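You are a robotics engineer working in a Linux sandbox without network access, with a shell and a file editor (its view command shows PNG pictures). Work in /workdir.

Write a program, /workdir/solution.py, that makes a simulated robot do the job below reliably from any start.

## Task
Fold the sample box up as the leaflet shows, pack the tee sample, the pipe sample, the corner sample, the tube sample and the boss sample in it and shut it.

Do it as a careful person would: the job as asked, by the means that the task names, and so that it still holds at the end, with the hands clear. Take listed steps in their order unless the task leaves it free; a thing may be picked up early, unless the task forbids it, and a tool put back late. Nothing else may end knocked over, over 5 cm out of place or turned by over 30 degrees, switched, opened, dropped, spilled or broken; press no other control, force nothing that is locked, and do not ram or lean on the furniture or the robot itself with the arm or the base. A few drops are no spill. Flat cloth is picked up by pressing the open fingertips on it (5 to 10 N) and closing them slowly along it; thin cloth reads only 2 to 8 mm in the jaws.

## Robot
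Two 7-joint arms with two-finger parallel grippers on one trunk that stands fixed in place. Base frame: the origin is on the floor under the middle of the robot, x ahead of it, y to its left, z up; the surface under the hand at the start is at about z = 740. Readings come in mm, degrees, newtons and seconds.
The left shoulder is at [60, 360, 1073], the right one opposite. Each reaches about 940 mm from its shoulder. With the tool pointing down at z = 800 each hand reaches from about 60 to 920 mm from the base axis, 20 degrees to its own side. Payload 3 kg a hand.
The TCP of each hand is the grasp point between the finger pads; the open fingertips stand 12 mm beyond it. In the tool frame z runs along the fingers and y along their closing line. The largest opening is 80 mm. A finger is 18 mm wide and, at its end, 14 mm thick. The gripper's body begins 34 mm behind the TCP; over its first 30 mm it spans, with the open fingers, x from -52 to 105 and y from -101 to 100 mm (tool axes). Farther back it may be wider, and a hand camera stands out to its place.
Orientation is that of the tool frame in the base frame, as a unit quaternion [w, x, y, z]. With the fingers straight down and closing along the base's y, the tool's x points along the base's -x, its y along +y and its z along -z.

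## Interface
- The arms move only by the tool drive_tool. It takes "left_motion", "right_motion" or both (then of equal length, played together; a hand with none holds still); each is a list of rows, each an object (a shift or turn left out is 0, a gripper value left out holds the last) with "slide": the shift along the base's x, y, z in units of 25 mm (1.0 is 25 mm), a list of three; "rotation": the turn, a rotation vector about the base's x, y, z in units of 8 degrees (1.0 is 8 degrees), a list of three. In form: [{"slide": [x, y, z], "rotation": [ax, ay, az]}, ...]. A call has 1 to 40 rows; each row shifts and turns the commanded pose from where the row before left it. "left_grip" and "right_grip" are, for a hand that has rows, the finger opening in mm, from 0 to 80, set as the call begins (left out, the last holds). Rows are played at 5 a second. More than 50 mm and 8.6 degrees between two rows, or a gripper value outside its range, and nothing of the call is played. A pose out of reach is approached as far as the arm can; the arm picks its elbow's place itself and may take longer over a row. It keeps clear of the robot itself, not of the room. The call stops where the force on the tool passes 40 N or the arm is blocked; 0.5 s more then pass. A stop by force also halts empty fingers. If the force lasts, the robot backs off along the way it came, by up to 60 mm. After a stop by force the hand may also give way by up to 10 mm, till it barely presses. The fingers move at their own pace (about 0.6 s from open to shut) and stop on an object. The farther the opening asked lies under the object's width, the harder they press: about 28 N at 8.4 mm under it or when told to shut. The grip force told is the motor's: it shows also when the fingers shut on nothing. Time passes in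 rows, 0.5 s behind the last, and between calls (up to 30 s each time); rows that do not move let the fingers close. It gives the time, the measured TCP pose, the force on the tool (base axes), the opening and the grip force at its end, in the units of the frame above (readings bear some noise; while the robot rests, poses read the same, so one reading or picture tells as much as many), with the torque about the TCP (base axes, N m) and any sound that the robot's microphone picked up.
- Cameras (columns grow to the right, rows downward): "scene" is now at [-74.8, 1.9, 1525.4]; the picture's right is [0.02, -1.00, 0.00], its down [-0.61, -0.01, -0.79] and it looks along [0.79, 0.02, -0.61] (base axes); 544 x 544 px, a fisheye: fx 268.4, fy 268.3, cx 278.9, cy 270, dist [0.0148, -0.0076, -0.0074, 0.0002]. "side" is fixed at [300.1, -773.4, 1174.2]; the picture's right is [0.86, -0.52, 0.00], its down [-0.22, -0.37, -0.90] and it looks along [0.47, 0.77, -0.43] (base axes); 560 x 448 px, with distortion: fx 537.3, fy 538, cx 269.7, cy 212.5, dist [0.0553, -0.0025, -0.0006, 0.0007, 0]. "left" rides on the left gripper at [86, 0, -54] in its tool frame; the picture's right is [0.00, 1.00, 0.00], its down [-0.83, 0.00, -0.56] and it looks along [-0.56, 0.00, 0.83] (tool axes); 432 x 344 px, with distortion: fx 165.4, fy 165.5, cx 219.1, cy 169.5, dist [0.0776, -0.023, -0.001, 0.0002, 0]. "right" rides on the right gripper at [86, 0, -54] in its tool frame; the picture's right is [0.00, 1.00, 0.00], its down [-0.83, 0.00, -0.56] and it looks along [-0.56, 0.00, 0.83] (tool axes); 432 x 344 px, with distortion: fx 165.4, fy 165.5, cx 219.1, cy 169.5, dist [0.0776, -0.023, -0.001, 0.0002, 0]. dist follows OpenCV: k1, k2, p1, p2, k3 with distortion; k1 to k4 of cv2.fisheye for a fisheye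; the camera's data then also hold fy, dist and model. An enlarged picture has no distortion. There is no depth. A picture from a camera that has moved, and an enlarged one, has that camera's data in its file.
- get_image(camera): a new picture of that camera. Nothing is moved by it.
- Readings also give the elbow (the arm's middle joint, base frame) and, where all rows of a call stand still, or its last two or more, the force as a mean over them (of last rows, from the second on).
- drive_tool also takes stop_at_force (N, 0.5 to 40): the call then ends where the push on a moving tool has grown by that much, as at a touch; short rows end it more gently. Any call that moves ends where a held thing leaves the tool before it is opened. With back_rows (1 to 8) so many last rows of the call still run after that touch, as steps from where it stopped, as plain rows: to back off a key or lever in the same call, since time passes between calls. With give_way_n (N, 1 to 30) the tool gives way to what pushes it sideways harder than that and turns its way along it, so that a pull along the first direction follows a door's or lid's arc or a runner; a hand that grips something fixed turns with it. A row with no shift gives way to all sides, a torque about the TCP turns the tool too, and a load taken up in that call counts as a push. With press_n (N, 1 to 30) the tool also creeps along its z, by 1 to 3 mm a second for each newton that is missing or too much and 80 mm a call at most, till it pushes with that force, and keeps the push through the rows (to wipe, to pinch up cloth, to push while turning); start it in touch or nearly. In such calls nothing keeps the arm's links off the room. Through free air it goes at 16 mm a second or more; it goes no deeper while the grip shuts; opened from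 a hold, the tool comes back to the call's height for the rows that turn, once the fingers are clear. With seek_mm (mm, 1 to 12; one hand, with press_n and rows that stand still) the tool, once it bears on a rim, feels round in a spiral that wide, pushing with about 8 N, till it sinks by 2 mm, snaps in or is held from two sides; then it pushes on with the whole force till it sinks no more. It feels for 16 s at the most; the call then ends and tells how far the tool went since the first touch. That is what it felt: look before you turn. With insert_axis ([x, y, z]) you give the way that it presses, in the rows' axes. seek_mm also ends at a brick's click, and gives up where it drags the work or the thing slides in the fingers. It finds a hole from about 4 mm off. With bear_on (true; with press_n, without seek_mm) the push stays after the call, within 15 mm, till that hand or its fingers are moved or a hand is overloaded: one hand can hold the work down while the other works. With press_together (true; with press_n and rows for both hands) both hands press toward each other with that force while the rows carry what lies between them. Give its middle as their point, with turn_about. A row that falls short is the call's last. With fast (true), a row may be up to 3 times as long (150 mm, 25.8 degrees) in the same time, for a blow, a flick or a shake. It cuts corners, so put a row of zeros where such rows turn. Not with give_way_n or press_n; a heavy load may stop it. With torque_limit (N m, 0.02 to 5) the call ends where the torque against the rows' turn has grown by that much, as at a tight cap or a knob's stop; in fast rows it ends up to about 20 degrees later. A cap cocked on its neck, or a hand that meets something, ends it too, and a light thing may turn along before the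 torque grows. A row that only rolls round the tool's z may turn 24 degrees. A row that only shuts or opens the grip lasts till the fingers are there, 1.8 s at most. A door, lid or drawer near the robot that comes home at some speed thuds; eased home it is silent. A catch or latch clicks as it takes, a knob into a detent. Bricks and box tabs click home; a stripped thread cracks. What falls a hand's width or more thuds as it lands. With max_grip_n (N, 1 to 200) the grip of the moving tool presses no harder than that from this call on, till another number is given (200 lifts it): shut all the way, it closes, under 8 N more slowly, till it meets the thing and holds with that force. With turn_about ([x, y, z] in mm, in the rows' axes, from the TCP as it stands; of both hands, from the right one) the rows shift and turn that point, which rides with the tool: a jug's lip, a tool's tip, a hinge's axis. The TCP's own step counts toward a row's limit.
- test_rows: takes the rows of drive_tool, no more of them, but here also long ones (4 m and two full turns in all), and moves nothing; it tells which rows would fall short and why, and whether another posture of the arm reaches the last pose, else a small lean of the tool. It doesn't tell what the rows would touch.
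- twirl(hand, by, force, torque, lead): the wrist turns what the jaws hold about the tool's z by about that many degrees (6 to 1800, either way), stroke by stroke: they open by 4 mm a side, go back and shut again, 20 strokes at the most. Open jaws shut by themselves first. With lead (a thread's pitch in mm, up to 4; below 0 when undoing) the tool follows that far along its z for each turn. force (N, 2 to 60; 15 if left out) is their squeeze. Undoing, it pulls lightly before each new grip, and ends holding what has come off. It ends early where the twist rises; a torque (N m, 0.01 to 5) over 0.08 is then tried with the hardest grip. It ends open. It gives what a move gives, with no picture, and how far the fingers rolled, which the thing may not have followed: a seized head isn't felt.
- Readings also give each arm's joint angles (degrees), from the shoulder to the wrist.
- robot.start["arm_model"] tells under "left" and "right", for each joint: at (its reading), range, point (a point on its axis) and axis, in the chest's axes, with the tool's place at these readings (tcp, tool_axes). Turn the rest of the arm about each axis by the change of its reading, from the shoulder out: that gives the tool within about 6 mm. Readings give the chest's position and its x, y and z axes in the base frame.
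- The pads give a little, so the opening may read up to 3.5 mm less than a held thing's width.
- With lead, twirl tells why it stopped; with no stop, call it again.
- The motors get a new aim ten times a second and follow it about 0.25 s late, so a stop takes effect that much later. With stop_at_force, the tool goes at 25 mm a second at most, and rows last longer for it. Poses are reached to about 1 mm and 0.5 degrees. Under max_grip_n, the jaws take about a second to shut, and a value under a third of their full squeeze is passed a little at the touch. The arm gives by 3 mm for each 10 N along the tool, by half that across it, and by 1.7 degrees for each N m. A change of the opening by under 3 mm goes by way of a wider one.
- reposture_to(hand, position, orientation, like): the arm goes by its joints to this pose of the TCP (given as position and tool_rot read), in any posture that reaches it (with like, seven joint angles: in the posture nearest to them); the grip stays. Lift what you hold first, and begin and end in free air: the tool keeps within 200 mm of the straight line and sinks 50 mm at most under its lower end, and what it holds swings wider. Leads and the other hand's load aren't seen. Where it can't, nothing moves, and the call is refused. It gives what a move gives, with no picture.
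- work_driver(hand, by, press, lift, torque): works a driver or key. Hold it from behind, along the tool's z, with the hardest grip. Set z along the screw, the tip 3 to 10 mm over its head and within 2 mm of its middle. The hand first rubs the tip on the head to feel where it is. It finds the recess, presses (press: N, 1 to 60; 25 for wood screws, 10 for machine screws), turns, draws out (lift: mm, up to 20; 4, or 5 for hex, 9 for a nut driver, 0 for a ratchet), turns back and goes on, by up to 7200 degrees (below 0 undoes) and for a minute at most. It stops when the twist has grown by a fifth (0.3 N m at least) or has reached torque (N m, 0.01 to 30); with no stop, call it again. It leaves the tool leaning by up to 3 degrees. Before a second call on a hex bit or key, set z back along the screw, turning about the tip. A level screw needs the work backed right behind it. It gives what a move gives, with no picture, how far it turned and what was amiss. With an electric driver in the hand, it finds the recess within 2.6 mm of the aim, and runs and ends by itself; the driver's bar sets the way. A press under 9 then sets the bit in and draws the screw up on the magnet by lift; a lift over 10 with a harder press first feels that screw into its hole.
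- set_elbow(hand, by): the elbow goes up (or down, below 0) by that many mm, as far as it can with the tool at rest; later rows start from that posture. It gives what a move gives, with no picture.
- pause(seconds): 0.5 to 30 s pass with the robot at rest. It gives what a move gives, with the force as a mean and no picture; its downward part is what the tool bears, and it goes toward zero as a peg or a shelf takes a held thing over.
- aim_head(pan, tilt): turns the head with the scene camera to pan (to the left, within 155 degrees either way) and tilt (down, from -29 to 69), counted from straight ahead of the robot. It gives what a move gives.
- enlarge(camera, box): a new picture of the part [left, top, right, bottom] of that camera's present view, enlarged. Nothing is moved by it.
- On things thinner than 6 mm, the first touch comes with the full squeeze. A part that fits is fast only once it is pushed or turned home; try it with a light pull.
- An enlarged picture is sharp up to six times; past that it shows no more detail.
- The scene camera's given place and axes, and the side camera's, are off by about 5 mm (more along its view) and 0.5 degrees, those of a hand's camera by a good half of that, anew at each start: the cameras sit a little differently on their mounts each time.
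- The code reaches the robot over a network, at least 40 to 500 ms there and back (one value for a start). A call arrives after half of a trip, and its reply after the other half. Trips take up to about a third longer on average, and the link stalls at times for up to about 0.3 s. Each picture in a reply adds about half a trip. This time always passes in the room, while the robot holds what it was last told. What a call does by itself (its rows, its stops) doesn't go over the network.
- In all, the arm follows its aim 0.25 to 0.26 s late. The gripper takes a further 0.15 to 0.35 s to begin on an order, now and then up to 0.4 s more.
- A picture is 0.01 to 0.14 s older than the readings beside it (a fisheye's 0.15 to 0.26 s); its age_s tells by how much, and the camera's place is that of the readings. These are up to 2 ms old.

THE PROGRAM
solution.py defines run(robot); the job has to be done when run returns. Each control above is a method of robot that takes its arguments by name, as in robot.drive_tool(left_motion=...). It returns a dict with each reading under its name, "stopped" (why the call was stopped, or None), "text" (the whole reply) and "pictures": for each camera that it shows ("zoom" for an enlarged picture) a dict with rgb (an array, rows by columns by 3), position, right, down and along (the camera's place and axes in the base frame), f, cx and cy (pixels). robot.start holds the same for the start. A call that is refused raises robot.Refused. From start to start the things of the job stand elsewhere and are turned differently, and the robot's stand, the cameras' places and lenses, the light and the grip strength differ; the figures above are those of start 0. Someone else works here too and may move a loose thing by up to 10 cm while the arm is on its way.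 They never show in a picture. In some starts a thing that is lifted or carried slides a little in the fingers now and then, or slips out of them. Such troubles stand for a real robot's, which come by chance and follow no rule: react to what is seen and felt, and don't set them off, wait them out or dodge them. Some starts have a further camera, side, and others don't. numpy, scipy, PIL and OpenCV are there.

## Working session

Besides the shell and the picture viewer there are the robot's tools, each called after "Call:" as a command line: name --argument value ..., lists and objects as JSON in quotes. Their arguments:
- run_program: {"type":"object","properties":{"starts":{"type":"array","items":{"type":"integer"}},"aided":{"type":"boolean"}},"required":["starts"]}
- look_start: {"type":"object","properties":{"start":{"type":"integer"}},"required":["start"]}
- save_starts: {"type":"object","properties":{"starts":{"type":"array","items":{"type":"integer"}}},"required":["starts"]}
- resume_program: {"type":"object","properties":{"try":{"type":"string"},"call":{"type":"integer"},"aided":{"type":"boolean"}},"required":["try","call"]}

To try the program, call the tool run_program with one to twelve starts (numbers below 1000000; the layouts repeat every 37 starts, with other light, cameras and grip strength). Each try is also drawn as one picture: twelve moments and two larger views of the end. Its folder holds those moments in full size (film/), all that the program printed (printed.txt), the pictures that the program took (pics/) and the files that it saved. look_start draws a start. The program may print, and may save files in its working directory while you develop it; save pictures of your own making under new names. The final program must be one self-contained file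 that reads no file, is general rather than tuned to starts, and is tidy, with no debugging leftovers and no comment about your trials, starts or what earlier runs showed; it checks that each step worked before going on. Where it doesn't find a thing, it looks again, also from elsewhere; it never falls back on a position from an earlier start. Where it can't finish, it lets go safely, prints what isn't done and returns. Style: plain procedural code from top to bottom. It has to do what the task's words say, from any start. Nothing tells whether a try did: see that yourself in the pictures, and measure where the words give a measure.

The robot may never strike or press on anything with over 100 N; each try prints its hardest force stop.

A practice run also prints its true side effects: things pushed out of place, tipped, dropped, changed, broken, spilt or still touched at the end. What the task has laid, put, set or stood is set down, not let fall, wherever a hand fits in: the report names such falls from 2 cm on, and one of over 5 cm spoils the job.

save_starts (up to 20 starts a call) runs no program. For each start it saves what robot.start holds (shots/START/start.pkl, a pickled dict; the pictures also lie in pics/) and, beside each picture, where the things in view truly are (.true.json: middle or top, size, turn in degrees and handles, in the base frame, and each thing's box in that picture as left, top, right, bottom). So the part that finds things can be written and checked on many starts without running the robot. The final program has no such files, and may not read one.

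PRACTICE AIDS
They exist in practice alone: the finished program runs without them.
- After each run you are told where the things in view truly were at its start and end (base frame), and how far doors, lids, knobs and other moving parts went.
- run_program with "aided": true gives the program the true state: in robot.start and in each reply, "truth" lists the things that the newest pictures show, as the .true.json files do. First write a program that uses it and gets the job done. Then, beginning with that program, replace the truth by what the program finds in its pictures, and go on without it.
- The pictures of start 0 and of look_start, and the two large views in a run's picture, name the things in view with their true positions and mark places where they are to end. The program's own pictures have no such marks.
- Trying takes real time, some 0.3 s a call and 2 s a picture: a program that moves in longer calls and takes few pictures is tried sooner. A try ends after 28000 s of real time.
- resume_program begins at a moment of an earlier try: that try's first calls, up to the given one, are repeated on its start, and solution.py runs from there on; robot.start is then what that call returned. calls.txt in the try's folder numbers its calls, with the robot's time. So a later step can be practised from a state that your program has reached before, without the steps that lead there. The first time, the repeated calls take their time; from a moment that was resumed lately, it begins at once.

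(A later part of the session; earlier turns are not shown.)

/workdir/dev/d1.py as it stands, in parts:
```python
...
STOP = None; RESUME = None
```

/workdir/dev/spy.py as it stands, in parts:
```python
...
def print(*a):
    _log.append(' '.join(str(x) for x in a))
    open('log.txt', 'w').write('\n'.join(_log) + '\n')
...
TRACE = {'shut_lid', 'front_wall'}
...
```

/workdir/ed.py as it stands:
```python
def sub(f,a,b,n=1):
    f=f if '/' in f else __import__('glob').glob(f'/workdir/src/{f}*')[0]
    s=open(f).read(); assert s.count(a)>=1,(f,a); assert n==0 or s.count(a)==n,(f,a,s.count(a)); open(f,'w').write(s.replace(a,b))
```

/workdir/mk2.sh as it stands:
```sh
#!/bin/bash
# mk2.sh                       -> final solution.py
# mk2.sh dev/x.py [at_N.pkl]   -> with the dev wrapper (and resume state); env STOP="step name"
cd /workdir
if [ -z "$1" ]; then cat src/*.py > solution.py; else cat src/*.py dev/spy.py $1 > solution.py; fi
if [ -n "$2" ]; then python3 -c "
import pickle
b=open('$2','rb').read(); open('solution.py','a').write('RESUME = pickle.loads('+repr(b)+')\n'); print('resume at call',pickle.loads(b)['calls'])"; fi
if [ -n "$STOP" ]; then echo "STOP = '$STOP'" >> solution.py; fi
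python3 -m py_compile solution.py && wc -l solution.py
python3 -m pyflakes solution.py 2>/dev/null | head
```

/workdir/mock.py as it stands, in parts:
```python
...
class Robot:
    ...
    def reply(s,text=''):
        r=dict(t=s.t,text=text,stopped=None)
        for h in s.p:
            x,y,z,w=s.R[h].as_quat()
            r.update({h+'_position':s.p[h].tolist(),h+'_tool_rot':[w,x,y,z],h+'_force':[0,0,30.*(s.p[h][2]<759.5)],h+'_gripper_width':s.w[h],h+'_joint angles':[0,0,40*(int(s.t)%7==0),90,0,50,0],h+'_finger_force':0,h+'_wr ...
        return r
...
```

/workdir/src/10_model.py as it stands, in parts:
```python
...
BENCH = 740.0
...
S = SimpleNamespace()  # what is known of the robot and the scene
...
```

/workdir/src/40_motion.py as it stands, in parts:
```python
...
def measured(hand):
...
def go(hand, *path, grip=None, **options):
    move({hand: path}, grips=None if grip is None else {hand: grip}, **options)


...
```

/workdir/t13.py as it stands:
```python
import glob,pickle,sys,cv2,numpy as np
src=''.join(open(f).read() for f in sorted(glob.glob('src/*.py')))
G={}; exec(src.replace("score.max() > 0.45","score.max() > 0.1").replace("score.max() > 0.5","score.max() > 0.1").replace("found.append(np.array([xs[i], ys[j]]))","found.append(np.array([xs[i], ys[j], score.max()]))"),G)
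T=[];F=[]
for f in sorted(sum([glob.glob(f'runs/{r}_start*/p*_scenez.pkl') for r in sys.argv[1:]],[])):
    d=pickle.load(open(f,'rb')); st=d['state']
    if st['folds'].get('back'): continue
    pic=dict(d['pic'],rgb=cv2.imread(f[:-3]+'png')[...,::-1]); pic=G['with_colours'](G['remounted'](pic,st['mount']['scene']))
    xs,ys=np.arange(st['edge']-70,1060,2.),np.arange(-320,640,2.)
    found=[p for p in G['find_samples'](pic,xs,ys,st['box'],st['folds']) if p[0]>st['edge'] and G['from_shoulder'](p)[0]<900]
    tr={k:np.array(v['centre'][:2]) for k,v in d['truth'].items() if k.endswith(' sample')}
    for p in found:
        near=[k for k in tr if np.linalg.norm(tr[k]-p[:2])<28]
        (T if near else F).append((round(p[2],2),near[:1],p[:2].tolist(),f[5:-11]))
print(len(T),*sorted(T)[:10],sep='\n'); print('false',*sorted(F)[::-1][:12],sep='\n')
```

Call:
run_program --starts '[17,3,26,1,10]' --aided true

```text
start 17: the program ran to its end; ended at 818 s after 413 calls; force stops 3, the hardest at 46 N; side effects: none; picture: runs/049_start17/film.png
truly, at the start (base frame, mm): sample box middle [707.0, -117.0, 741.0], turned 172.0 degrees; tee sample middle [773.0, 227.0, 755.0], turned 0.0 degrees; sample box inside top [707.0, -118.0, 743.0], turned 172.0 degrees; pipe sample middle [550.0, 197.0, 755.0], turned 164.0 degrees; corner sample middle [566.0, 82.0, 755.0], turned 87.0 degrees; tube sample middle [635.0, 238.0, 755.0], turned 126.0 degrees; boss sample middle [895.0, 109.0, 754.0], turned -42.0 degrees; sample box lid middle [677.0, -324.0, 741.0], turned to 0.0 degrees (shut 90.0, open 0.0); sample box right lid wing middle [571.0, -312.0, 741.0], turned to 0.0 degrees (shut 90.0, open 0.0); sample box back wall middle [692.0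, -223.0, 741.0], turned to -0.0 degrees (shut 90.0, open 0.0); sample box right back ear middle [576.0, -206.0, 741.0], turned to 0.0 degrees (shut 90.0, open 0.0); sample box lid flap middle [663.0, -420.0, 741.0], turned to 0.0 degrees (shut 90.0, open 0.0); sample box left lid wing middle [782.0, -342.0, 741.0], turned to 0.0 degrees (shut 90.0, open 0.0); sample box right side middle [591.0, -100.0, 741.0], turned to 0.0 degrees (shut 90.0, open 0.0); sample box left back ear middle [808.0, -239.0, 741.0], turned to 0.0 degrees (shut 90.0, open 0.0); sample box left side middle [823.0, -133.0, 741.0], turned to 0.0 degrees (shut 90.0, open 0.0)
truly, at the end (base frame, mm): sample box middle [605.0, -109.0, 741.0], turned 180.0 degrees; tee sample middle [550.0, 283.0, 755.0], turned 90.0 degrees; sample box inside top [605.0, -111.0, 743.0], turned 180.0 degrees; pipe sample middle [609.0, 357.0, 755.0], turned 154.0 degrees; corner sample middle [632.0, 273.0, 755.0], turned 90.0 degrees; tube sample middle [731.0, 274.0, 755.0], turned 90.0 degrees; boss sample middle [798.0, 334.0, 754.0], turned -28.0 degrees; sample box inner wall middle [606.0, -11.0, 795.0], turned to 70.4 degrees (shut 90.0, open 0.0); sample box right back ear middle [538.0, -187.0, 770.0], turned to 90.1 degrees (shut 90.0, open 0.0); sample box left back ear middle [670.0, -188.0, 770.0], turned to 89.7 degrees (shut 90.0, open 0.0); sample box right side middle [510.0, -109.0, 767.0], turned to 82.6 degrees (shut 90.0, open 0.0); sample box left side middle [699.0, -110.0, 767.0], turned to 84.3 degrees (shut 90.0, open 0.0); sample box right front ear middle [540.0, -31.0, 771.0], turned to 90.2 degrees (shut 90.0, open 0.0); sample box left front ear middle [671.0, -30.0, 770.0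], turned to 87.3 degrees (shut 90.0, open 0.0); sample box wall top middle [606.0, 10.0, 780.0], turned to 38.2 degrees (shut 90.0, open 0.0); sample box front wall middle [606.0, -9.0, 759.0], turned to 42.7 degrees (shut 90.0, open 0.0)
truly, parts that move: sample box lid turns from 90 (shut) to 0 (open) degrees: 0 at the start, -0.1 to 1.3 on the way, 0 at the end; sample box right lid wing turns from 90 (shut) to 0 (open) degrees: 0 at the start, 0 to 0.1 on the way, 0.1 at the end; sample box back wall turns from 90 (shut) to 0 (open) degrees: -0 at the start, -0.9 to 9.6 on the way, -0 at the end; sample box right back ear turns from 90 (shut) to 0 (open) degrees: 0 at the start, -15.9 to 155.4 on the way, 90.1 at the end; sample box lid flap turns from 90 (shut) to 0 (open) degrees: 0 at the start, 0 to 0.2 on the way, 0.2 at the end; sample box left lid wing turns from 90 (shut) to 0 (open) degrees: 0 at the start, 0 to 0.3 on the way, 0.3 at the end; sample box right side turns from 90 (shut) to 0 (open) degrees: 0 at the start, 0 to 141.9 on the way, 82.6 at the end; sample box left back ear turns from 90 (shut) to 0 (open) degrees: 0 at the start, -23.1 to 154.7 on the way, 89.7 at the end

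start 3: the program ran to its end; ended at 1362 s after 546 calls; force stops 3, the hardest at 40 N; side effects: none; picture: runs/049_start3/film.png
truly, at the start (base frame, mm): sample box middle [625.0, -304.0, 741.0], turned -179.0 degrees; tee sample middle [511.0, 68.0, 755.0], turned -11.0 degrees; sample box inside top [625.0, -306.0, 743.0], turned -179.0 degrees; pipe sample middle [721.0, 168.0, 755.0], turned -43.0 degrees; corner sample middle [592.0, 18.0, 755.0], turned -5.0 degrees; tube sample middle [435.0, 1.0, 755.0], turned -98.0 degrees; boss sample middle [642.0, 137.0, 754.0], turned -4.0 degrees; sample box right side middle [508.0, -306.0, 741.0], turned to 0.0 degrees (shut 90.0, open 0.0); sample box right front ear middle [507.0, -199.0, 741.0], turned to -0.0 degrees (shut 90.0, open 0.0); sample box front wall middle [624.0, -197.0, 741.0], turned to -0.0 degrees (shut 90.0, open 0.0); sample box wall top middle [623.0, -168.0, 741.0], turned to -0.0 degrees (shut 90.0, open 0.0); sample box inner wall middle [623.0, -140.0, 741.0], turned to -0.0 degrees (shut 90.0, open 0.0); sample box right back ear middle [510.0, -413.0, 741.0], turned to 0.0 degrees (shut 90.0, open 0.0); sample box back wall middle [627.0, -412.0, 741.0], turned to -0.0 degrees (shut 90.0, open 0.0); sample box left side middle [743.0, -302.0, 741.0], turned to 0.0 degrees (shut 90.0, open 0.0); sample box left front ear middle [741.0, -195.0, 741.0], turned to -0.0 degrees (shut 90.0, open 0.0)
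truly, at the end (base frame, mm): sample box middle [502.0, 18.0, 741.0], turned -179.0 degrees
truly, parts that move: sample box right side turns from 90 (shut) to 0 (open) degrees: 0 at the start, 0 to 142.2 on the way, 89.2 at the end; sample box right front ear turns from 90 (shut) to 0 (open) degrees: -0 at the start, -16.7 to 155.3 on the way, 89.6 at the end; sample box front wall turns from 90 (shut) to 0 (open) degrees: -0 at the start, -2.1 to 91.2 on the way, 89.6 at the end; sample box wall top turns from 90 (shut) to 0 (open) degrees: -0 at the start, -0.1 to 87.4 on the way, 78.1 at the end; sample box inner wall turns from 90 (shut) to 0 (open) degrees: -0 at the start, -0 to 109.5 on the way, 101 at the end; sample box right back ear turns from 90 (shut) to 0 (open) degrees: 0 at the start, -16.7 to 155.6 on the way, 89.7 at the end; sample box back wall turns from 90 (shut) to 0 (open) degrees: -0 at the start, -0.2 to 90.5 on the way, 87.5 at the end; sample box left side turns from 90 (shut) to 0 (open) degrees: 0 at the start, 0 to 143.1 on the way, 90.5 at the end

start 26: the program ran to its end; ended at 371 s after 186 calls; force stops 0; side effects: none; picture: runs/049_start26/film.png
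truly, at the start (base frame, mm): sample box middle [644.0, -242.0, 741.0], turned -159.0 degrees; tee sample middle [399.0, 79.0, 755.0], turned 74.0 degrees; sample box inside top [645.0, -244.0, 743.0], turned -159.0 degrees; pipe sample middle [522.0, 0.0, 755.0], turned 111.0 degrees; corner sample middle [558.0, 133.0, 755.0], turned -50.0 degrees; tube sample middle [406.0, -49.0, 755.0], turned -28.0 degrees; boss sample middle [653.0, -4.0, 754.0], turned 111.0 degrees; sample box right side middle [535.0, -284.0, 741.0], turned to 0.0 degrees (shut 90.0, open 0.0); sample box right back ear middle [573.0, -384.0, 741.0], turned to 0.0 degrees (shut 90.0, open 0.0); sample box back wall middle [682.0, -342.0, 741.0], turned to -0.0 degrees (shut 90.0, open 0.0); sample box right front ear middle [496.0, -184.0, 741.0], turned to -0.0 degrees (shut 90.0, open 0.0); sample box front wall middle [606.0, -142.0, 741.0], turned to -0.0 degrees (shut 90.0, open 0.0); sample box wall top middle [595.0, -115.0, 741.0], turned to -0.0 degrees (shut 90.0, open 0.0); sample box right lid wing middle [620.0, -479.0, 741.0], turned to 0.0 degrees (shut 90.0, open 0.0); sample box inner wall middle [585.0, -89.0, 741.0], turned to -0.0 degrees (shut 90.0, open 0.0); sample box left side middle [754.0, -200.0, 741.0], turned to 0.0 degrees (shut 90.0, open 0.0)
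truly, at the end (base frame, mm): sample box middle [445.0, -84.0, 741.0], turned -151.0 degrees; tee sample middle [670.0, 207.0, 755.0], turned 90.0 degrees; sample box inside top [446.0, -85.0, 743.0], turned -151.0 degrees; pipe sample middle [669.0, 128.0, 755.0], turned 174.0 degrees; corner sample middle [767.0, 158.0, 755.0], turned -90.0 degrees; tube sample middle [553.0, 275.0, 755.0], turned 90.0 degrees; boss sample middle [708.0, 55.0, 754.0], turned -180.0 degrees; sample box back wall middle [497.0, -178.0, 742.0], turned to 0.0 degrees (shut 90.0, open 0.0); sample box right side middle [343.0, -140.0, 742.0], turned to 0.1 degrees (shut 90.0, open 0.0); sample box front wall middle [394.0, 10.0, 742.0], turned to -0.0 degrees (shut 90.0, open 0.0); sample box left side middle [548.0, -28.0, 742.0], turned to 0.2 degrees (shut 90.0, open 0.0); sample box right back ear middle [394.0, -233.0, 742.0], turned to 0.1 degrees (shut 90.0, open 0.0); sample box wall top middle [380.0, 36.0, 742.0], turned to -0.0 degrees (shut 90.0, open 0.0); sample box left back ear middle [599.0, -122.0, 742.0], turned to 0.2 degrees (shut 90.0, open 0.0); sample box right front ear middle [291.0, -45.0, 742.0], turned to 0.0 degrees (shut 90.0, open 0.0); sample box left front ear middle [497.0, 67.0, 742.0], turned to 0.0 degrees (shut 90.0, open 0.0)
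truly, parts that move: sample box right side turns from 90 (shut) to 0 (open) degrees: 0 at the start, 0 to 0.1 on the way, 0.1 at the end; sample box right back ear turns from 90 (shut) to 0 (open) degrees: 0 at the start, 0 to 0.1 on the way, 0.1 at the end; sample box back wall turns from 90 (shut) to 0 (open) degrees: -0 at the start, -0 to -0 on the way, 0 at the end; sample box right front ear turns from 90 (shut) to 0 (open) degrees: -0 at the start, -0 to -0 on the way, 0 at the end; sample box front wall turns from 90 (shut) to 0 (open) degrees: -0 at the start, -0 to -0 on the way, -0 at the end; sample box wall top turns from 90 (shut) to 0 (open) degrees: -0 at the start, -0 to -0 on the way, -0 at the end; sample box right lid wing turns from 90 (shut) to 0 (open) degrees: 0 at the start, 0 to 0.1 on the way, 0.1 at the end; sample box inner wall turns from 90 (shut) to 0 (open) degrees: -0 at the start, -0 to -0 on the way, -0 at the end

start 1: the program ran to its end; ended at 415 s after 201 calls; force stops 7, the hardest at 40 N; side effects: none; picture: runs/049_start1/film.png
truly, at the start (base frame, mm): sample box middle [530.0, -255.0, 741.0], turned -150.0 degrees; tee sample middle [543.0, 31.0, 755.0], turned 95.0 degrees; sample box inside top [530.0, -257.0, 743.0], turned -150.0 degrees; pipe sample middle [542.0, 239.0, 755.0], turned -90.0 degrees; corner sample middle [421.0, 83.0, 755.0], turned 9.0 degrees; tube sample middle [744.0, -72.0, 755.0], turned -19.0 degrees; boss sample middle [622.0, 95.0, 754.0], turned 119.0 degrees; sample box back wall middle [583.0, -348.0, 741.0], turned to -0.0 degrees (shut 90.0, open 0.0); sample box right back ear middle [481.0, -406.0, 741.0], turned to 0.0 degrees (shut 90.0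, open 0.0); sample box lid middle [633.0, -437.0, 741.0], turned to 0.0 degrees (shut 90.0, open 0.0); sample box right side middle [428.0, -313.0, 741.0], turned to 0.0 degrees (shut 90.0, open 0.0); sample box right lid wing middle [542.0, -492.0, 741.0], turned to 0.0 degrees (shut 90.0, open 0.0); sample box left back ear middle [684.0, -290.0, 741.0], turned to 0.0 degrees (shut 90.0, open 0.0); sample box left lid wing middle [728.0, -387.0, 741.0], turned to 0.0 degrees (shut 90.0, open 0.0); sample box left side middle [631.0, -197.0, 741.0], turned to 0.0 degrees (shut 90.0, open 0.0); sample box lid flap middle [682.0, -521.0, 741.0], turned to 0.0 degrees (shut 90.0, open 0.0)
truly, at the end (base frame, mm): sample box middle [445.0, -85.0, 742.0], turned -150.0 degrees; tee sample middle [670.0, 94.0, 755.0], turned 90.0 degrees; sample box inside top [446.0, -86.0, 743.0], turned -150.0 degrees; pipe sample middle [751.0, 105.0, 755.0], turned -129.0 degrees; corner sample middle [672.0, 177.0, 755.0], turned 90.0 degrees; tube sample middle [722.0, 32.0, 755.0], turned -13.0 degrees; boss sample middle [669.0, -55.0, 754.0], turned 180.0 degrees; sample box back wall middle [498.0, -178.0, 742.0], turned to -0.0 degrees (shut 90.0, open 0.0); sample box right side middle [343.0, -143.0, 742.0], turned to 0.2 degrees (shut 90.0, open 0.0); sample box front wall middle [392.0, 9.0, 742.0], turned to 0.0 degrees (shut 90.0, open 0.0); sample box left side middle [547.0, -27.0, 742.0], turned to 0.1 degrees (shut 90.0, open 0.0); sample box right back ear middle [396.0, -235.0, 742.0], turned to 0.1 degrees (shut 90.0, open 0.0); sample box wall top middle [377.0, 34.0, 742.0], turned to -0.0 degrees (shut 90.0, open 0.0); sample box left back ear middle [599.0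, -120.0, 742.0], turned to 0.2 degrees (shut 90.0, open 0.0); sample box right front ear middle [290.0, -49.0, 742.0], turned to 0.0 degrees (shut 90.0, open 0.0); sample box left front ear middle [493.0, 67.0, 742.0], turned to 0.0 degrees (shut 90.0, open 0.0)
truly, parts that move: sample box back wall turns from 90 (shut) to 0 (open) degrees: -0 at the start, -0 to -0 on the way, -0 at the end; sample box right back ear turns from 90 (shut) to 0 (open) degrees: 0 at the start, 0 to 0.2 on the way, 0.1 at the end; sample box lid turns from 90 (shut) to 0 (open) degrees: 0 at the start, 0 to 0 on the way, 0 at the end; sample box right side turns from 90 (shut) to 0 (open) degrees: 0 at the start, 0 to 0.2 on the way, 0.2 at the end; sample box right lid wing turns from 90 (shut) to 0 (open) degrees: 0 at the start, 0 to 0 on the way, 0 at the end; sample box left back ear turns from 90 (shut) to 0 (open) degrees: 0 at the start, 0 to 0.2 on the way, 0.2 at the end; sample box left lid wing turns from 90 (shut) to 0 (open) degrees: 0 at the start, 0 to 0 on the way, 0 at the end; sample box left side turns from 90 (shut) to 0 (open) degrees: 0 at the start, 0 to 0.1 on the way, 0.1 at the end

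start 10: the program ran to its end; ended at 308 s after 148 calls; force stops 0; side effects: none; picture: runs/049_start10/film.png
truly, at the start (base frame, mm): sample box middle [580.0, -180.0, 741.0], turned -178.0 degrees; tee sample middle [473.0, 99.0, 755.0], turned 21.0 degrees; sample box inside top [580.0, -182.0, 743.0], turned -178.0 degrees; pipe sample middle [426.0, 270.0, 755.0], turned 73.0 degrees; corner sample middle [703.0, 52.0, 755.0], turned 73.0 degrees; tube sample middle [616.0, 116.0, 755.0], turned -82.0 degrees; boss sample middle [539.0, 154.0, 754.0], turned 12.0 degrees; sample box right side middle [463.0, -185.0, 741.0], turned to 0.0 degrees (shut 90.0, open 0.0); sample box right back ear middle [468.0, -292.0, 741.0], turned to 0.0 degrees (shut 90.0, open 0.0); sample box right front ear middle [458.0, -78.0, 741.0], turned to -0.0 degrees (shut 90.0, open 0.0); sample box back wall middle [584.0, -288.0, 741.0], turned to -0.0 degrees (shut 90.0, open 0.0); sample box front wall middle [575.0, -73.0, 741.0], turned to -0.0 degrees (shut 90.0, open 0.0); sample box wall top middle [574.0, -44.0, 741.0], turned to -0.0 degrees (shut 90.0, open 0.0); sample box inner wall middle [573.0, -16.0, 741.0], turned to -0.0 degrees (shut 90.0, open 0.0); sample box left side middle [697.0, -175.0, 741.0], turned to 0.0 degrees (shut 90.0, open 0.0); sample box right lid wing middle [482.0, -397.0, 741.0], turned to 0.0 degrees (shut 90.0, open 0.0)
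truly, at the end (base frame, mm): sample box middle [466.0, -129.0, 741.0], turned -173.0 degrees; tee sample middle [553.0, 270.0, 755.0], turned 90.0 degrees; sample box inside top [466.0, -130.0, 743.0], turned -173.0 degrees; pipe sample middle [426.0, 270.0, 755.0], turned 73.0 degrees; corner sample middle [720.0, 137.0, 755.0], turned 90.0 degrees; tube sample middle [670.0, 203.0, 755.0], turned -90.0 degrees; boss sample middle [781.0, 196.0, 754.0], turned 0.0 degrees; sample box back wall middle [479.0, -235.0, 742.0], turned to 0.0 degrees (shut 90.0, open 0.0); sample box right side middle [350.0, -143.0, 742.0], turned to 0.2 degrees (shut 90.0, open 0.0); sample box left side middle [583.0, -115.0, 742.0], turned to 0.2 degrees (shut 90.0, open 0.0); sample box front wall middle [453.0, -22.0, 741.0], turned to 0.0 degrees (shut 90.0, open 0.0); sample box right back ear middle [363.0, -249.0, 742.0], turned to 0.1 degrees (shut 90.0, open 0.0); sample box left back ear middle [595.0, -221.0, 742.0], turned to 0.2 degrees (shut 90.0, open 0.0); sample box wall top middle [450.0, 6.0, 742.0], turned to 0.0 degrees (shut 90.0, open 0.0); sample box right front ear middle [337.0, -36.0, 742.0], turned to 0.0 degrees (shut 90.0, open 0.0); sample box left front ear middle [570.0, -8.0, 742.0], turned to 0.0 degrees (shut 90.0, open 0.0)
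truly, parts that move: sample box right side turns from 90 (shut) to 0 (open) degrees: 0 at the start, 0 to 0.2 on the way, 0.2 at the end; sample box right back ear turns from 90 (shut) to 0 (open) degrees: 0 at the start, 0 to 0.1 on the way, 0.1 at the end; sample box right front ear turns from 90 (shut) to 0 (open) degrees: -0 at the start, -0 to -0 on the way, 0 at the end; sample box back wall turns from 90 (shut) to 0 (open) degrees: -0 at the start, -0 to -0 on the way, 0 at the end; sample box front wall turns from 90 (shut) to 0 (open) degrees: -0 at the start, -0 to -0 on the way, 0 at the end; sample box wall top turns from 90 (shut) to 0 (open) degrees: -0 at the start, -0 to -0 on the way, 0 at the end; sample box inner wall turns from 90 (shut) to 0 (open) degrees: -0 at the start, -0 to -0 on the way, 0 at the end; sample box left side turns from 90 (shut) to 0 (open) degrees: 0 at the start, 0 to 0.2 on the way, 0.2 at the end
```

```bash
cd /workdir; for s in 26 1 10; do sed -n '/first side/,$p' runs/049_start$s/log.txt | cut -c1-210 | head -9; done; ./brief.sh 049 3 | sed 's/.*front wall@/front@/' | cut -c1-900; for s in 17 3; do echo T$s; awk '/## front_wall/{n++} /## shut/{exit} n<=2' runs/049_start$s/trace.txt | awk '/## front/{k=0} {k++} k==1||k>11' | cut -c1-120; done
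```

```text
## folding the first side up call 113 t=212
   [117] box [ 644. -244.   21.] err [ 0. -2. -0.] 0.89 ns=0/0 fs=0/0
   [127] box [ 468. -102.   28.] err [-0.3 -2.   0.1] 0.83 
   [136] box [451. -88.  28.] err [-0.1 -1.9  0.5] 0.81 
   [145] box [445. -85.  29.] err [ 0.1 -1.4 -0.3] 0.76 
   [148] left hand out of reach, approached as far as the arm can: row 5 (row 5: joint 2, 4 at its end (1 is at the shoulder); short by 15.0 mm and 3.0 degrees)
folding the first side up: the left hand fell short
   [155] box [445. -85.  29.] err [ 0.1 -1.5 -0.4] 0.77 ns=0/0 fs=0/0
   [158] left hand out of reach, approached as far as the arm can: row 1 (row 1: joint 2, 4 at its end (1 is at the shoulder); short by 32.0 mm and 6.0 degrees)
## folding the first side up call 103 t=203
   [107] box [ 530. -256.   30.] err [ 0.2 -1.4 -0.3] 0.91 ns=0/0 fs=0/0
   [111] stopped in row 13 (right hand): the force on the tool passed its limit at 40 N (the readings are from after the stop); the commanded pose is now the measured one
   [116] box [ 518. -225.   30.] err [ 0.2 -0.9 -0.2] 0.79 
   [120] stopped in row 10 (right hand): the force on the tool passed its limit at 40 N (the readings are from after the stop); the commanded pose is now the measured one
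   [125] box [ 511. -205.   30.] err [ 0.4 -0.7 -0.2] 0.79 
   [128] stopped in row 3 (right hand): the force on the tool passed its limit at 40 N (the readings are from after the stop); the commanded pose is now the measured one
   [129] stopped in row 27 (right hand): the force on the tool passed its limit at 40 N (the readings are from after the stop); the commanded pose is now the measured one
   [134] box [ 477. -142.   29.] err [ 0.6 -1.2  0.4] 0.80 
## folding the first side up call 83 t=166
   [87] box [ 581. -180.    3.] err [ 0.8 -0.3  0.5] 0.91 ns=0/0 fs=0/0
   [96] box [ 484. -138.    6.] err [ 1.  -0.1  0.4] 0.83 
   [105] box [ 467. -128.    7.] err [ 1.   0.5 -0. ] 0.84 
   [108] left hand out of reach, approached as far as the arm can: row 6 (row 6: the arm would meet the robot's body; short by 8.0 mm and 1.0 degrees)
folding the first side up: the left hand fell short
   [115] box [ 467. -128.    7.] err [ 0.9  0.6 -0. ] 0.85 ns=0/0 fs=0/0
   [118] left hand out of reach, approached as far as the arm can: row 1 (row 1: the arm would meet the robot's body; short by 36.0 mm and 6.0 degrees)
folding the first side up: the left hand fell short
=== 049_start3
front@224: <[257] heard: click, click> | samples@271: A0 A1951 ut A3458 ut <packing the samples: the left jaws read 0.0 mm> A3436 ut A5376 A6633 A8171 | flap@414: f=0/0; <[427] stopped in row 5 (left hand): the arm was blocked (hand on something outside); the commanded pose is now the measured one> <creasing the flap: stopped in row 5 (left hand): the arm was blocked (hand on something outside); the commanded pose is now the measured one> f=0/0; f=53/54; | far wing@453: fw=0/0; fw=99/99; | near wing@478: nw=5/0; nw=91/92; | lid@496: <[496] shut False ns=88 fs=91 nbe=90 fbe=90 nfe=90 ffe=90 f=90 r=79 i=100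 f=53 fw=99 nw=91 || fw=90 iw=100 lbe=90 ls=91 rbe=91 rfe=90 rs=89 wt=79> <[545] shut True ns=88 fs=91 nbe=90 fbe=90 nfe=90 ffe=90 f=90 r=79 i=100 f=53 fw=99 nw=91 b=89 l=90 ||> <The box is folded, packed and shut.> <t=1359>
T17
## front_wall
[251] l[-16. 121.  90.] F[-0.  0. -1.] w52 | fw=89 iw=3 wt=4 box[ 2.  1. -1.] t0
[253] l[-15.  74.  63.] F[-1.  4.  3.] w52 | fw=91 iw=18 wt=61 box[ 2. -1.  0.] t0
[255] l[-15.  76.  22.] F[ 0. -2.  2.] w52 | fw=88 iw=78 wt=68 box[ 2. -0.  0.] t0
[257] l[-16.  78.  22.] F[-1.  3. -0.] w9 | fw=90 iw=111 wt=69 box[ 3. -0.  0.] t0
[259] l[-13.  78.  10.] F[-2.  5. 14.] w9 | fw=90 iw=112 wt=68 box[ 3. -0.  0.] t0
[261] l[-16.  77.  19.] F[ 0. -3.  0.] w24 | fw=89 iw=101 wt=61 box[ 3.  2. -1.] t0
[263] l[-16.  78.  22.] F[-1.  2. -2.] w9 | fw=90 iw=117 wt=63 box[ 4. -0. -1.] t1
[265] l[-13.  78.  12.] F[-3.  7. 14.] w9 | fw=90 iw=116 wt=63 box[ 4. -0. -1.] t0
[267] l[-15.  77.  19.] F[-0. -2.  0.] w23 | fw=89 iw=105 wt=57 box[ 3.  2. -1.] t0
[269] l[-16.  78.  21.] F[-2.  2. -5.] w9 | fw=90 iw=119 wt=60 box[3. 1. 0.] t1
[271] l[-13.  77.  12.] F[-3.  6. 14.] w9 | fw=90 iw=118 wt=62 box[ 4. -1. -1.] t0
[273] l[-16.  77.  19.] F[ 1. -3. -1.] w24 | fw=89 iw=107 wt=56 box[ 3.  2. -1.] t0
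## front_wall
[312] l[ 50. 211.  25.] F[ 0. -0. -0.] w0 | fw=52 iw=70 wt=38 box[ 1. -1.  0.] t10
[314] l[ 50. 179.  69.] F[-0.  0. -0.] w0 | fw=52 iw=70 wt=38 box[ 1. -1.  0.] t10
[316] l[ 50. 164.  63.] F[1. 0. 0.] w0 r[ 93. -52.  33.] F[-2.  1.  8.] w3 | fw=52 iw=70 wt=38 box[2. 1. 0.] t0
[318] l[-0. 93. 95.] F[-0.  1.  1.] w0 | fw=52 iw=70 wt=38 box[2. 1. 0.] t0
[320] l[  0. 181.  57.] F[-0.  0. -1.] w0 | fw=52 iw=70 wt=38 box[2. 1. 0.] t0
[322] l[-15. 220.  58.] F[ 0. -0. -0.] w0 | fw=52 iw=70 wt=38 box[2. 1. 0.] t0
[324] l[-16. 209.  58.] F[ 1.  0. -0.] w52 | fw=52 iw=70 wt=38 box[2. 1. 0.] t0
[326] l[-15. 119.  91.] F[-0. -0.  1.] w52 | fw=52 iw=70 wt=38 box[2. 1. 0.] t0
[328] l[-15.  73.  61.] F[ 1. -1. -0.] w52 | fw=52 iw=70 wt=38 box[2. 1. 0.] t0
[330] l[-13.  65.  52.] F[0. 2. 6.] w52 | fw=51 iw=72 wt=47 box[ 3. -0.  0.] t0
T3
## front_wall
[250] l[-16. 119.  92.] F[0. 0. 1.] w52 | fw=90 iw=3 wt=3 box[1. 0. 1.] t0
[252] l[-15.  74.  62.] F[0. 4. 3.] w51 | fw=91 iw=17 wt=63 box[-0. -1.  1.] t0
[254] l[-15.  77.  20.] F[-0. -3.  3.] w52 | fw=88 iw=57 wt=87 box[ 1.  1. -0.] t0
[256] l[-16.  79.  23.] F[-3.  5.  2.] w9 | fw=90 iw=110 wt=71 box[ 3.  0. -0.] t0
[258] l[-14.  78.   9.] F[-2.  5. 13.] w9 | fw=90 iw=100 wt=80 box[ 3. -1.  1.] t0
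[260] l[-15.  77.  18.] F[0. 0. 1.] w24 | fw=90 iw=99 wt=80 box[ 2.  0. -0.] t0
[262] l[-15.  77. 100.] F[-1. -1. -0.] w24 | fw=90 iw=99 wt=80 box[ 2.  1. -0.] t0
[264] r[ 93. -51.  32.] F[ 1. -0.  2.] w29 | fw=90 iw=99 wt=80 box[ 2.  1. -0.] t0
[266] r[ 91. -70.  97.] F[-1.  0. -1.] w29 | fw=90 iw=99 wt=80 box[ 2.  1. -0.] t0
```

```bash
cd /workdir && cat > dev/x1.py <<'E'
RESUME=None; STOP=None
def run(robot):
    S.robot, S.reply = robot, robot.start
    S.aim = {'left': [0, 0, 0, 110], 'right': [0, 0, 0, 240]}
    S.aim = {hand: measured(hand) for hand in S.aim}
    def rep(t, h='left'):
        print(t, np.round(S.reply[h+'_joint angles']), np.round(S.reply[h+'_elbow']), (measured(h)-S.aim[h])[:3].round(), S.reply['t'], [l[-90:] for l in S.reply['text'].split('\n') if 'reach' in l or 'elbow' in l and '_elbow' not in l])
    def g(t, *p, h='left'):
        try: go(h, np.array([p[0], p[1], BENCH+p[2], *p[3:]], float))
        except Trouble as e: print(e)
        rep(t, h)
    def el(h='left'):
        try: S.reply = robot.set_elbow(hand=h, by=300); rep('elbow', h)
        except robot.Refused as e: print('refused', e)
    g('r', 590,-400,150,270,0,0, h='right')
    g('park', 590,220,150,90,0,0); el()
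    g('way', 292,-28,120,185,-12,8); el()
    g('way', 292,-28,120,185,-12,8)
    g('hook', 300,-200,80,180,-18,-8); el()
    g('over', 400,-200,80,180,-32,-8)
    g('park', 590,220,150,90,0,0); el()
    g('hook direct', 300,-200,120,180,-18,-8); el()
    g('park', 590,220,150,90,0,0); el()
    g('side', 330,540,260,90,0,0); el()
    g('near', 400,80,90,50,0,0); el()
    g('side', 330,540,260,90,0,0); el()
    g('tuck', 450,280,130,90,0,30); el()
    g('tuck2', 450,100,80,90,0,30); el()
    g('side', 330,540,260,90,0,0); el()
E
./mk2.sh dev/x1.py
```

```text
1256 solution.py
```

Call:
run_program --starts '[10]' --aided true

```text
start 10: the program crashed; ended at 4 s after 1 calls; force stops 0; side effects: none; picture: runs/050_start10/film.png
truly, at the start (base frame, mm): sample box middle [580.0, -180.0, 741.0], turned -178.0 degrees; tee sample middle [473.0, 99.0, 755.0], turned 21.0 degrees; sample box inside top [580.0, -182.0, 743.0], turned -178.0 degrees; pipe sample middle [426.0, 270.0, 755.0], turned 73.0 degrees; corner sample middle [703.0, 52.0, 755.0], turned 73.0 degrees; tube sample middle [616.0, 116.0, 755.0], turned -82.0 degrees; boss sample middle [539.0, 154.0, 754.0], turned 12.0 degrees; sample box right side middle [463.0, -185.0, 741.0], turned to 0.0 degrees (shut 90.0, open 0.0); sample box right back ear middle [468.0, -292.0, 741.0], turned to 0.0 degrees (shut 90.0, open 0.0); sample box right front ear middle [458.0, -78.0, 741.0], turned to -0.0 degrees (shut 90.0, open 0.0); sample box back wall middle [584.0, -288.0, 741.0], turned to -0.0 degrees (shut 90.0, open 0.0); sample box front wall middle [575.0, -73.0, 741.0], turned to -0.0 degrees (shut 90.0, open 0.0); sample box wall top middle [574.0, -44.0,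 741.0], turned to -0.0 degrees (shut 90.0, open 0.0); sample box inner wall middle [573.0, -16.0, 741.0], turned to -0.0 degrees (shut 90.0, open 0.0); sample box left side middle [697.0, -175.0, 741.0], turned to 0.0 degrees (shut 90.0, open 0.0); sample box right lid wing middle [482.0, -397.0, 741.0], turned to 0.0 degrees (shut 90.0, open 0.0)
truly, at the end (base frame, mm): sample box middle [580.0, -180.0, 741.0], turned -178.0 degrees; tee sample middle [473.0, 99.0, 755.0], turned 21.0 degrees; sample box inside top [580.0, -182.0, 743.0], turned -178.0 degrees; pipe sample middle [426.0, 270.0, 755.0], turned 73.0 degrees; corner sample middle [703.0, 52.0, 755.0], turned 73.0 degrees; tube sample middle [616.0, 116.0, 755.0], turned -82.0 degrees; boss sample middle [539.0, 154.0, 754.0], turned 12.0 degrees; sample box lid middle [589.0, -390.0, 741.0], turned to 0.0 degrees (shut 90.0, open 0.0); sample box lid flap middle [593.0, -487.0, 741.0], turned to 0.0 degrees (shut 90.0, open 0.0); sample box left lid wing middle [695.0, -388.0, 741.0], turned to 0.0 degrees (shut 90.0, open 0.0); sample box right lid wing middle [482.0, -397.0, 741.0], turned to 0.0 degrees (shut 90.0, open 0.0); sample box back wall middle [584.0, -288.0, 741.0], turned to -0.0 degrees (shut 90.0, open 0.0); sample box left back ear middle [701.0, -282.0, 741.0], turned to 0.0 degrees (shut 90.0, open 0.0); sample box right back ear middle [468.0, -292.0, 741.0], turned to 0.0 degrees (shut 90.0, open 0.0); sample box left side middle [697.0, -175.0, 741.0], turned to 0.0 degrees (shut 90.0, open 0.0); sample box right side middle [463.0, -185.0, 741.0], turned to 0.0 degrees (shut 90.0, open 0.0)
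truly, parts that move: sample box right side turns from 90 (shut) to 0 (open) degrees: 0 at the start, 0 to 0 on the way, 0 at the end; sample box right back ear turns from 90 (shut) to 0 (open) degrees: 0 at the start, 0 to 0 on the way, 0 at the end; sample box right front ear turns from 90 (shut) to 0 (open) degrees: -0 at the start, -0 to -0 on the way, -0 at the end; sample box back wall turns from 90 (shut) to 0 (open) degrees: -0 at the start, -0 to -0 on the way, -0 at the end; sample box front wall turns from 90 (shut) to 0 (open) degrees: -0 at the start, -0 to -0 on the way, -0 at the end; sample box wall top turns from 90 (shut) to 0 (open) degrees: -0 at the start, -0 to -0 on the way, -0 at the end; sample box inner wall turns from 90 (shut) to 0 (open) degrees: -0 at the start, -0 to -0 on the way, -0 at the end; sample box left side turns from 90 (shut) to 0 (open) degrees: 0 at the start, 0 to 0 on the way, 0 at the end
Traceback (most recent call last):
  File "solution.py", line 1242, in run
    g('r', 590,-400,150,270,0,0, h='right')
    ~^^^^^^^^^^^^^^^^^^^^^^^^^^^^^^^^^^^^^^
  File "solution.py", line 1236, in g
    try: go(h, np.array([p[0], p[1], BENCH+p[2], *p[3:]], float))
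         ~~^^^^^^^^^^^^^^^^^^^^^^^^^^^^^^^^^^^^^^^^^^^^^^^^^^^^^^
  File "solution.py", line 398, in go
    move({hand: path}, grips=None if grip is None else {hand: grip}, **options)
    ~~~~^^^^^^^^^^^^^^^^^^^^^^^^^^^^^^^^^^^^^^^^^^^^^^^^^^^^^^^^^^^^^^^^^^^^^^^
  File "solution.py", line 1212, in move
    try: _move(paths, *a, **kw)
         ~~~~~^^^^^^^^^^^^^^^^^
  File "solution.py", line 379, in move
    S.clicks += S.reply['text'].partition('heard:')[2].count('click')
    ^^^^^^^^
AttributeError: 'types.SimpleNamespace' object has no attribute 'clicks'
```

```bash
cd /workdir && cut -c1-220 runs/050_start10/log.txt
```

```text
cut: runs/050_start10/log.txt: No such file or directory
```

```bash
cd /workdir && sed -i 's/    S.robot, S.reply = robot, robot.start/    S.robot, S.reply, S.clicks = robot, robot.start, 0/' dev/x1.py && ./mk2.sh dev/x1.py
```

```text
1256 solution.py
```

Call:
resume_program --try "050_start10" --call 1 --aided true

```text
start 10: the program ran to its end; ended at 63 s after 27 calls; force stops 0; side effects: none; picture: runs/051_start10/film.png
truly, at the start (base frame, mm): sample box middle [580.0, -180.0, 741.0], turned -178.0 degrees; tee sample middle [473.0, 99.0, 755.0], turned 21.0 degrees; sample box inside top [580.0, -182.0, 743.0], turned -178.0 degrees; pipe sample middle [426.0, 270.0, 755.0], turned 73.0 degrees; corner sample middle [703.0, 52.0, 755.0], turned 73.0 degrees; tube sample middle [616.0, 116.0, 755.0], turned -82.0 degrees; boss sample middle [539.0, 154.0, 754.0], turned 12.0 degrees; sample box right side middle [463.0, -185.0, 741.0], turned to 0.0 degrees (shut 90.0, open 0.0); sample box right back ear middle [468.0, -292.0, 741.0], turned to 0.0 degrees (shut 90.0, open 0.0);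 sample box right front ear middle [458.0, -78.0, 741.0], turned to -0.0 degrees (shut 90.0, open 0.0); sample box back wall middle [584.0, -288.0, 741.0], turned to -0.0 degrees (shut 90.0, open 0.0); sample box front wall middle [575.0, -73.0, 741.0], turned to -0.0 degrees (shut 90.0, open 0.0); sample box wall top middle [574.0, -44.0, 741.0], turned to -0.0 degrees (shut 90.0, open 0.0); sample box inner wall middle [573.0, -16.0, 741.0], turned to -0.0 degrees (shut 90.0, open 0.0); sample box left side middle [697.0, -175.0, 741.0], turned to 0.0 degrees (shut 90.0, open 0.0); sample box right lid wing middle [482.0, -397.0, 741.0], turned to 0.0 degrees (shut 90.0, open 0.0)
truly, at the end (base frame, mm): sample box middle [580.0, -180.0, 741.0], turned -178.0 degrees; tee sample middle [473.0, 99.0, 755.0], turned 21.0 degrees; sample box inside top [580.0, -182.0, 743.0], turned -178.0 degrees; pipe sample middle [426.0, 270.0, 755.0], turned 73.0 degrees; corner sample middle [703.0, 52.0, 755.0], turned 73.0 degrees; tube sample middle [616.0, 116.0, 755.0], turned -82.0 degrees; boss sample middle [539.0, 154.0, 754.0], turned 12.0 degrees; sample box lid middle [589.0, -390.0, 741.0], turned to 0.0 degrees (shut 90.0, open 0.0); sample box lid flap middle [593.0, -487.0, 741.0], turned to 0.0 degrees (shut 90.0, open 0.0); sample box left lid wing middle [695.0, -388.0, 741.0], turned to 0.0 degrees (shut 90.0, open 0.0); sample box right lid wing middle [482.0, -397.0, 741.0], turned to 0.0 degrees (shut 90.0, open 0.0); sample box back wall middle [584.0, -288.0, 741.0], turned to -0.0 degrees (shut 90.0, open 0.0); sample box left back ear middle [701.0, -282.0, 741.0], turned to 0.0 degrees (shut 90.0, open 0.0); sample box right back ear middle [468.0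, -292.0, 741.0], turned to 0.0 degrees (shut 90.0, open 0.0); sample box left side middle [697.0, -175.0, 741.0], turned to 0.0 degrees (shut 90.0, open 0.0); sample box right side middle [463.0, -185.0, 741.0], turned to 0.0 degrees (shut 90.0, open 0.0)
truly, parts that move: sample box right side turns from 90 (shut) to 0 (open) degrees: 0 at the start, 0 to 0 on the way, 0 at the end; sample box right back ear turns from 90 (shut) to 0 (open) degrees: 0 at the start, 0 to 0 on the way, 0 at the end; sample box right front ear turns from 90 (shut) to 0 (open) degrees: -0 at the start, -0 to -0 on the way, -0 at the end; sample box back wall turns from 90 (shut) to 0 (open) degrees: -0 at the start, -0 to -0 on the way, -0 at the end; sample box front wall turns from 90 (shut) to 0 (open) degrees: -0 at the start, -0 to -0 on the way, -0 at the end; sample box wall top turns from 90 (shut) to 0 (open) degrees: -0 at the start, -0 to -0 on the way, -0 at the end; sample box inner wall turns from 90 (shut) to 0 (open) degrees: -0 at the start, -0 to -0 on the way, -0 at the end; sample box left side turns from 90 (shut) to 0 (open) degrees: 0 at the start, 0 to 0 on the way, 0 at the end
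```

```bash
cd /workdir && cut -c1-220 runs/051_start10/log.txt
```

```text
r [  2.  12.  -6. 131.   2.  37. -95.] [ 204. -366. 1364.] [-1. -0.  1.] 4.7 []
park [  8.  14.   7. 127.  -3.  38. -73.] [ 215.  329. 1360.] [ 1. -0. -0.] 8.4 []
elbow [  8.  14.   7. 127.  -3.  38. -73.] [ 217.  329. 1359.] [ 1. -0. -0.] 9.4 ['left hand out of reach, approached as far as the arm can: row 1']
way [ 41.   4.  15. 153. -34.  11.  93.] [ 125.  275. 1384.] [ 1. -0. -0.] 13.4 []
elbow [ 41.   4.  15. 153. -34.  11.  93.] [ 125.  275. 1384.] [ 1. -0. -0.] 14.4 ['left hand out of reach, approached as far as the arm can: row 1']
way [ 41.   4.  15. 153. -34.  11.  93.] [ 125.  275. 1384.] [ 1. -0. -0.] 15.4 []
hook [ 56.  33.  15. 111. -40.  46. 100.] [ 173.  152. 1296.] [0. 2. 0.] 17.8 []
elbow [ 56.  33.  15. 111. -40.  46. 100.] [ 174.  150. 1297.] [1. 1. 0.] 18.9 ['left hand out of reach, approached as far as the arm can: row 1']
over [ 59.  37.   6. 104. -54.  46. 106.] [ 181.  137. 1276.] [-0.  1.  1.] 20.9 []
park [-11.  16.  26. 127. -11.  39. -68.] [ 223.  355. 1355.] [-1.  0. -1.] 24.6 []
elbow [-11.  16.  26. 127. -11.  39. -67.] [ 223.  355. 1355.] [-1.  0. -1.] 25.6 ['left hand out of reach, approached as far as the arm can: row 1']
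hook direct [ 53.  29.  20. 111. -39.  50.  98.] [ 173.  166. 1311.] [-0. -0. -1.] 29.6 []
elbow [ 53.  29.  20. 111. -39.  50.  98.] [ 173.  166. 1311.] [ 0. -0. -1.] 30.7 ['left hand out of reach, approached as far as the arm can: row 1']
park [-12.  16.  27. 127. -12.  39. -67.] [ 221.  355. 1355.] [ 1.  0. -0.] 34.7 []
elbow [-12.  16.  27. 127. -12.  39. -67.] [ 221.  355. 1355.] [ 1.  0. -0.] 35.8 ['left hand out of reach, approached as far as the arm can: row 1']
side [ -34.  -37.   -0.  162.   -0.   54. -124.] [ -44.  293. 1375.] [ 0.  1. -1.] 39.3 []
elbow [ -34.  -37.   -0.  162.   -0.   54. -124.] [ -44.  293. 1375.] [ 0.  1. -1.] 40.4 ['left hand out of reach, approached as far as the arm can: row 1']
near [  3.  11.  34. 148. -16.  24. -79.] [ 185.  306. 1369.] [ 3. -1.  0.] 44.3 []
elbow [  3.  11.  34. 148. -16.  24. -79.] [ 185.  306. 1369.] [ 2. -1.  0.] 45.4 ['left hand out of reach, approached as far as the arm can: row 1']
side [ -35.  -37.    2.  162.    2.   55. -125.] [ -40.  287. 1374.] [1. 1. 1.] 49.3 []
elbow [ -35.  -37.    2.  162.    2.   55. -125.] [ -40.  287. 1374.] [1. 1. 1.] 50.4 ['left hand out of reach, approached as far as the arm can: row 1']
tuck [  -4.   -2.    8.  154.   53.   39. -132.] [ 133.  355. 1389.] [-2.  1.  1.] 53.5 []
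elbow [  -4.   -2.    8.  154.   53.   39. -132.] [ 133.  355. 1389.] [-2.  1.  1.] 54.6 ['left hand out of reach, approached as far as the arm can: row 1']
tuck2 [  10.   15.   22.  144.   73.   21. -129.] [ 207.  304. 1359.] [-0. -1. -1.] 57.0 []
elbow [  10.   15.   22.  144.   73.   21. -129.] [ 207.  304. 1359.] [-0. -1. -1.] 58.0 ['left hand out of reach, approached as far as the arm can: row 1']
side [ -33.  -37.   -0.  163.   -0.   54. -123.] [ -47.  292. 1375.] [ 0. -3. -1.] 62.0 []
elbow [ -33.  -37.   -0.  163.   -0.   54. -123.] [ -48.  291. 1374.] [ 0. -3. -1.] 63.0 ['left hand out of reach, approached as far as the arm can: row 1']
```

```bash
cd /workdir && grep -n "stopped" runs/049_start3/log.txt | cut -c1-150; sed -n '/creasing the flap call/,/far wing call/p' runs/049_start3/log.txt | cut -c1-140; sed -n '418,428p' runs/049_start3/calls.txt | tr '\n' ';'; sed -n '/packing the samples call/,/creasing the flap call/p' runs/049_start3/log.txt | grep -B3 -A6 "jaws read" | cut -c1-170
```

```text
22:   [101] stopped in row 2 (right hand): the force on the tool passed its limit at 40 N (the readings are from after the stop); the commanded pose i
24:   [110] stopped in row 3 (right hand): the force on the tool passed its limit at 40 N (the readings are from after the stop); the commanded pose i
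32:   [150] stopped in row 3 (right hand): the force on the tool passed its limit at 40 N (the readings are from after the stop); the commanded pose i
78:   [427] stopped in row 5 (left hand): the arm was blocked (hand on something outside); the commanded pose is now the measured one
79:creasing the flap: stopped in row 5 (left hand): the arm was blocked (hand on something outside); the commanded pose is now the measured one
## creasing the flap call 414 t=1018
   [418] box [500.  18.   0.] err [ 0.2 -1.3  0.2] 0.84 f=0/0
   [427] stopped in row 5 (left hand): the arm was blocked (hand on something outside); the commanded pose is now the measured one
creasing the flap: stopped in row 5 (left hand): the arm was blocked (hand on something outside); the commanded pose is now the measured one
   [434] box [500.  18.   0.] err [-0.7 -1.1  0.2] 0.84 f=0/0
   [453] box [501.  18.   0.] err [-0.2 -1.1  0.2] 0.84 f=53/54
## creasing the far wing call 453 t=1125
418 1026.1 s get_image;419 1031.1 s drive_tool;420 1034.8 s drive_tool;421 1037.2 s drive_tool;422 1039.7 s drive_tool;423 1042.5 s drive_tool;424 1044.8 s drive_tool;425 1047.2 s drive_tool;426 1049.1 s drive_tool;427 1051.0 s drive_tool;428 1053.7 s drive_tool;   [331] reposture_to right [ -27.  -37.   -6.  163.   -5.   54. -120.]
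   [333] scan corner[708.  20.]e14 pipe[734. 164.]e14 tee[714. 240.]e10 3
   [336] inspect tee is tee err [-3.8  1. ] 0 tilt 0
packing the samples: the left jaws read 0.0 mm
   [347] box [500.  18.   0.] err [ 0.2 -0.8  0.2] 0.82 
   [347] packed ['tube', 'boss'] area 3436
   [350] scan corner[708.  22.]e13 pipe[732. 164.]e12 tee[662. 286.]e9 3
   [356] inspect pipe is pipe err [-3.2  0.2] -0 tilt 0
   [368] reposture_to left [ -3.  12.   4. 131.  -1.  37. -88.]
   [372] box [500.  18.   0.] err [ 0.2 -0.9  0.2] 0.84 
```

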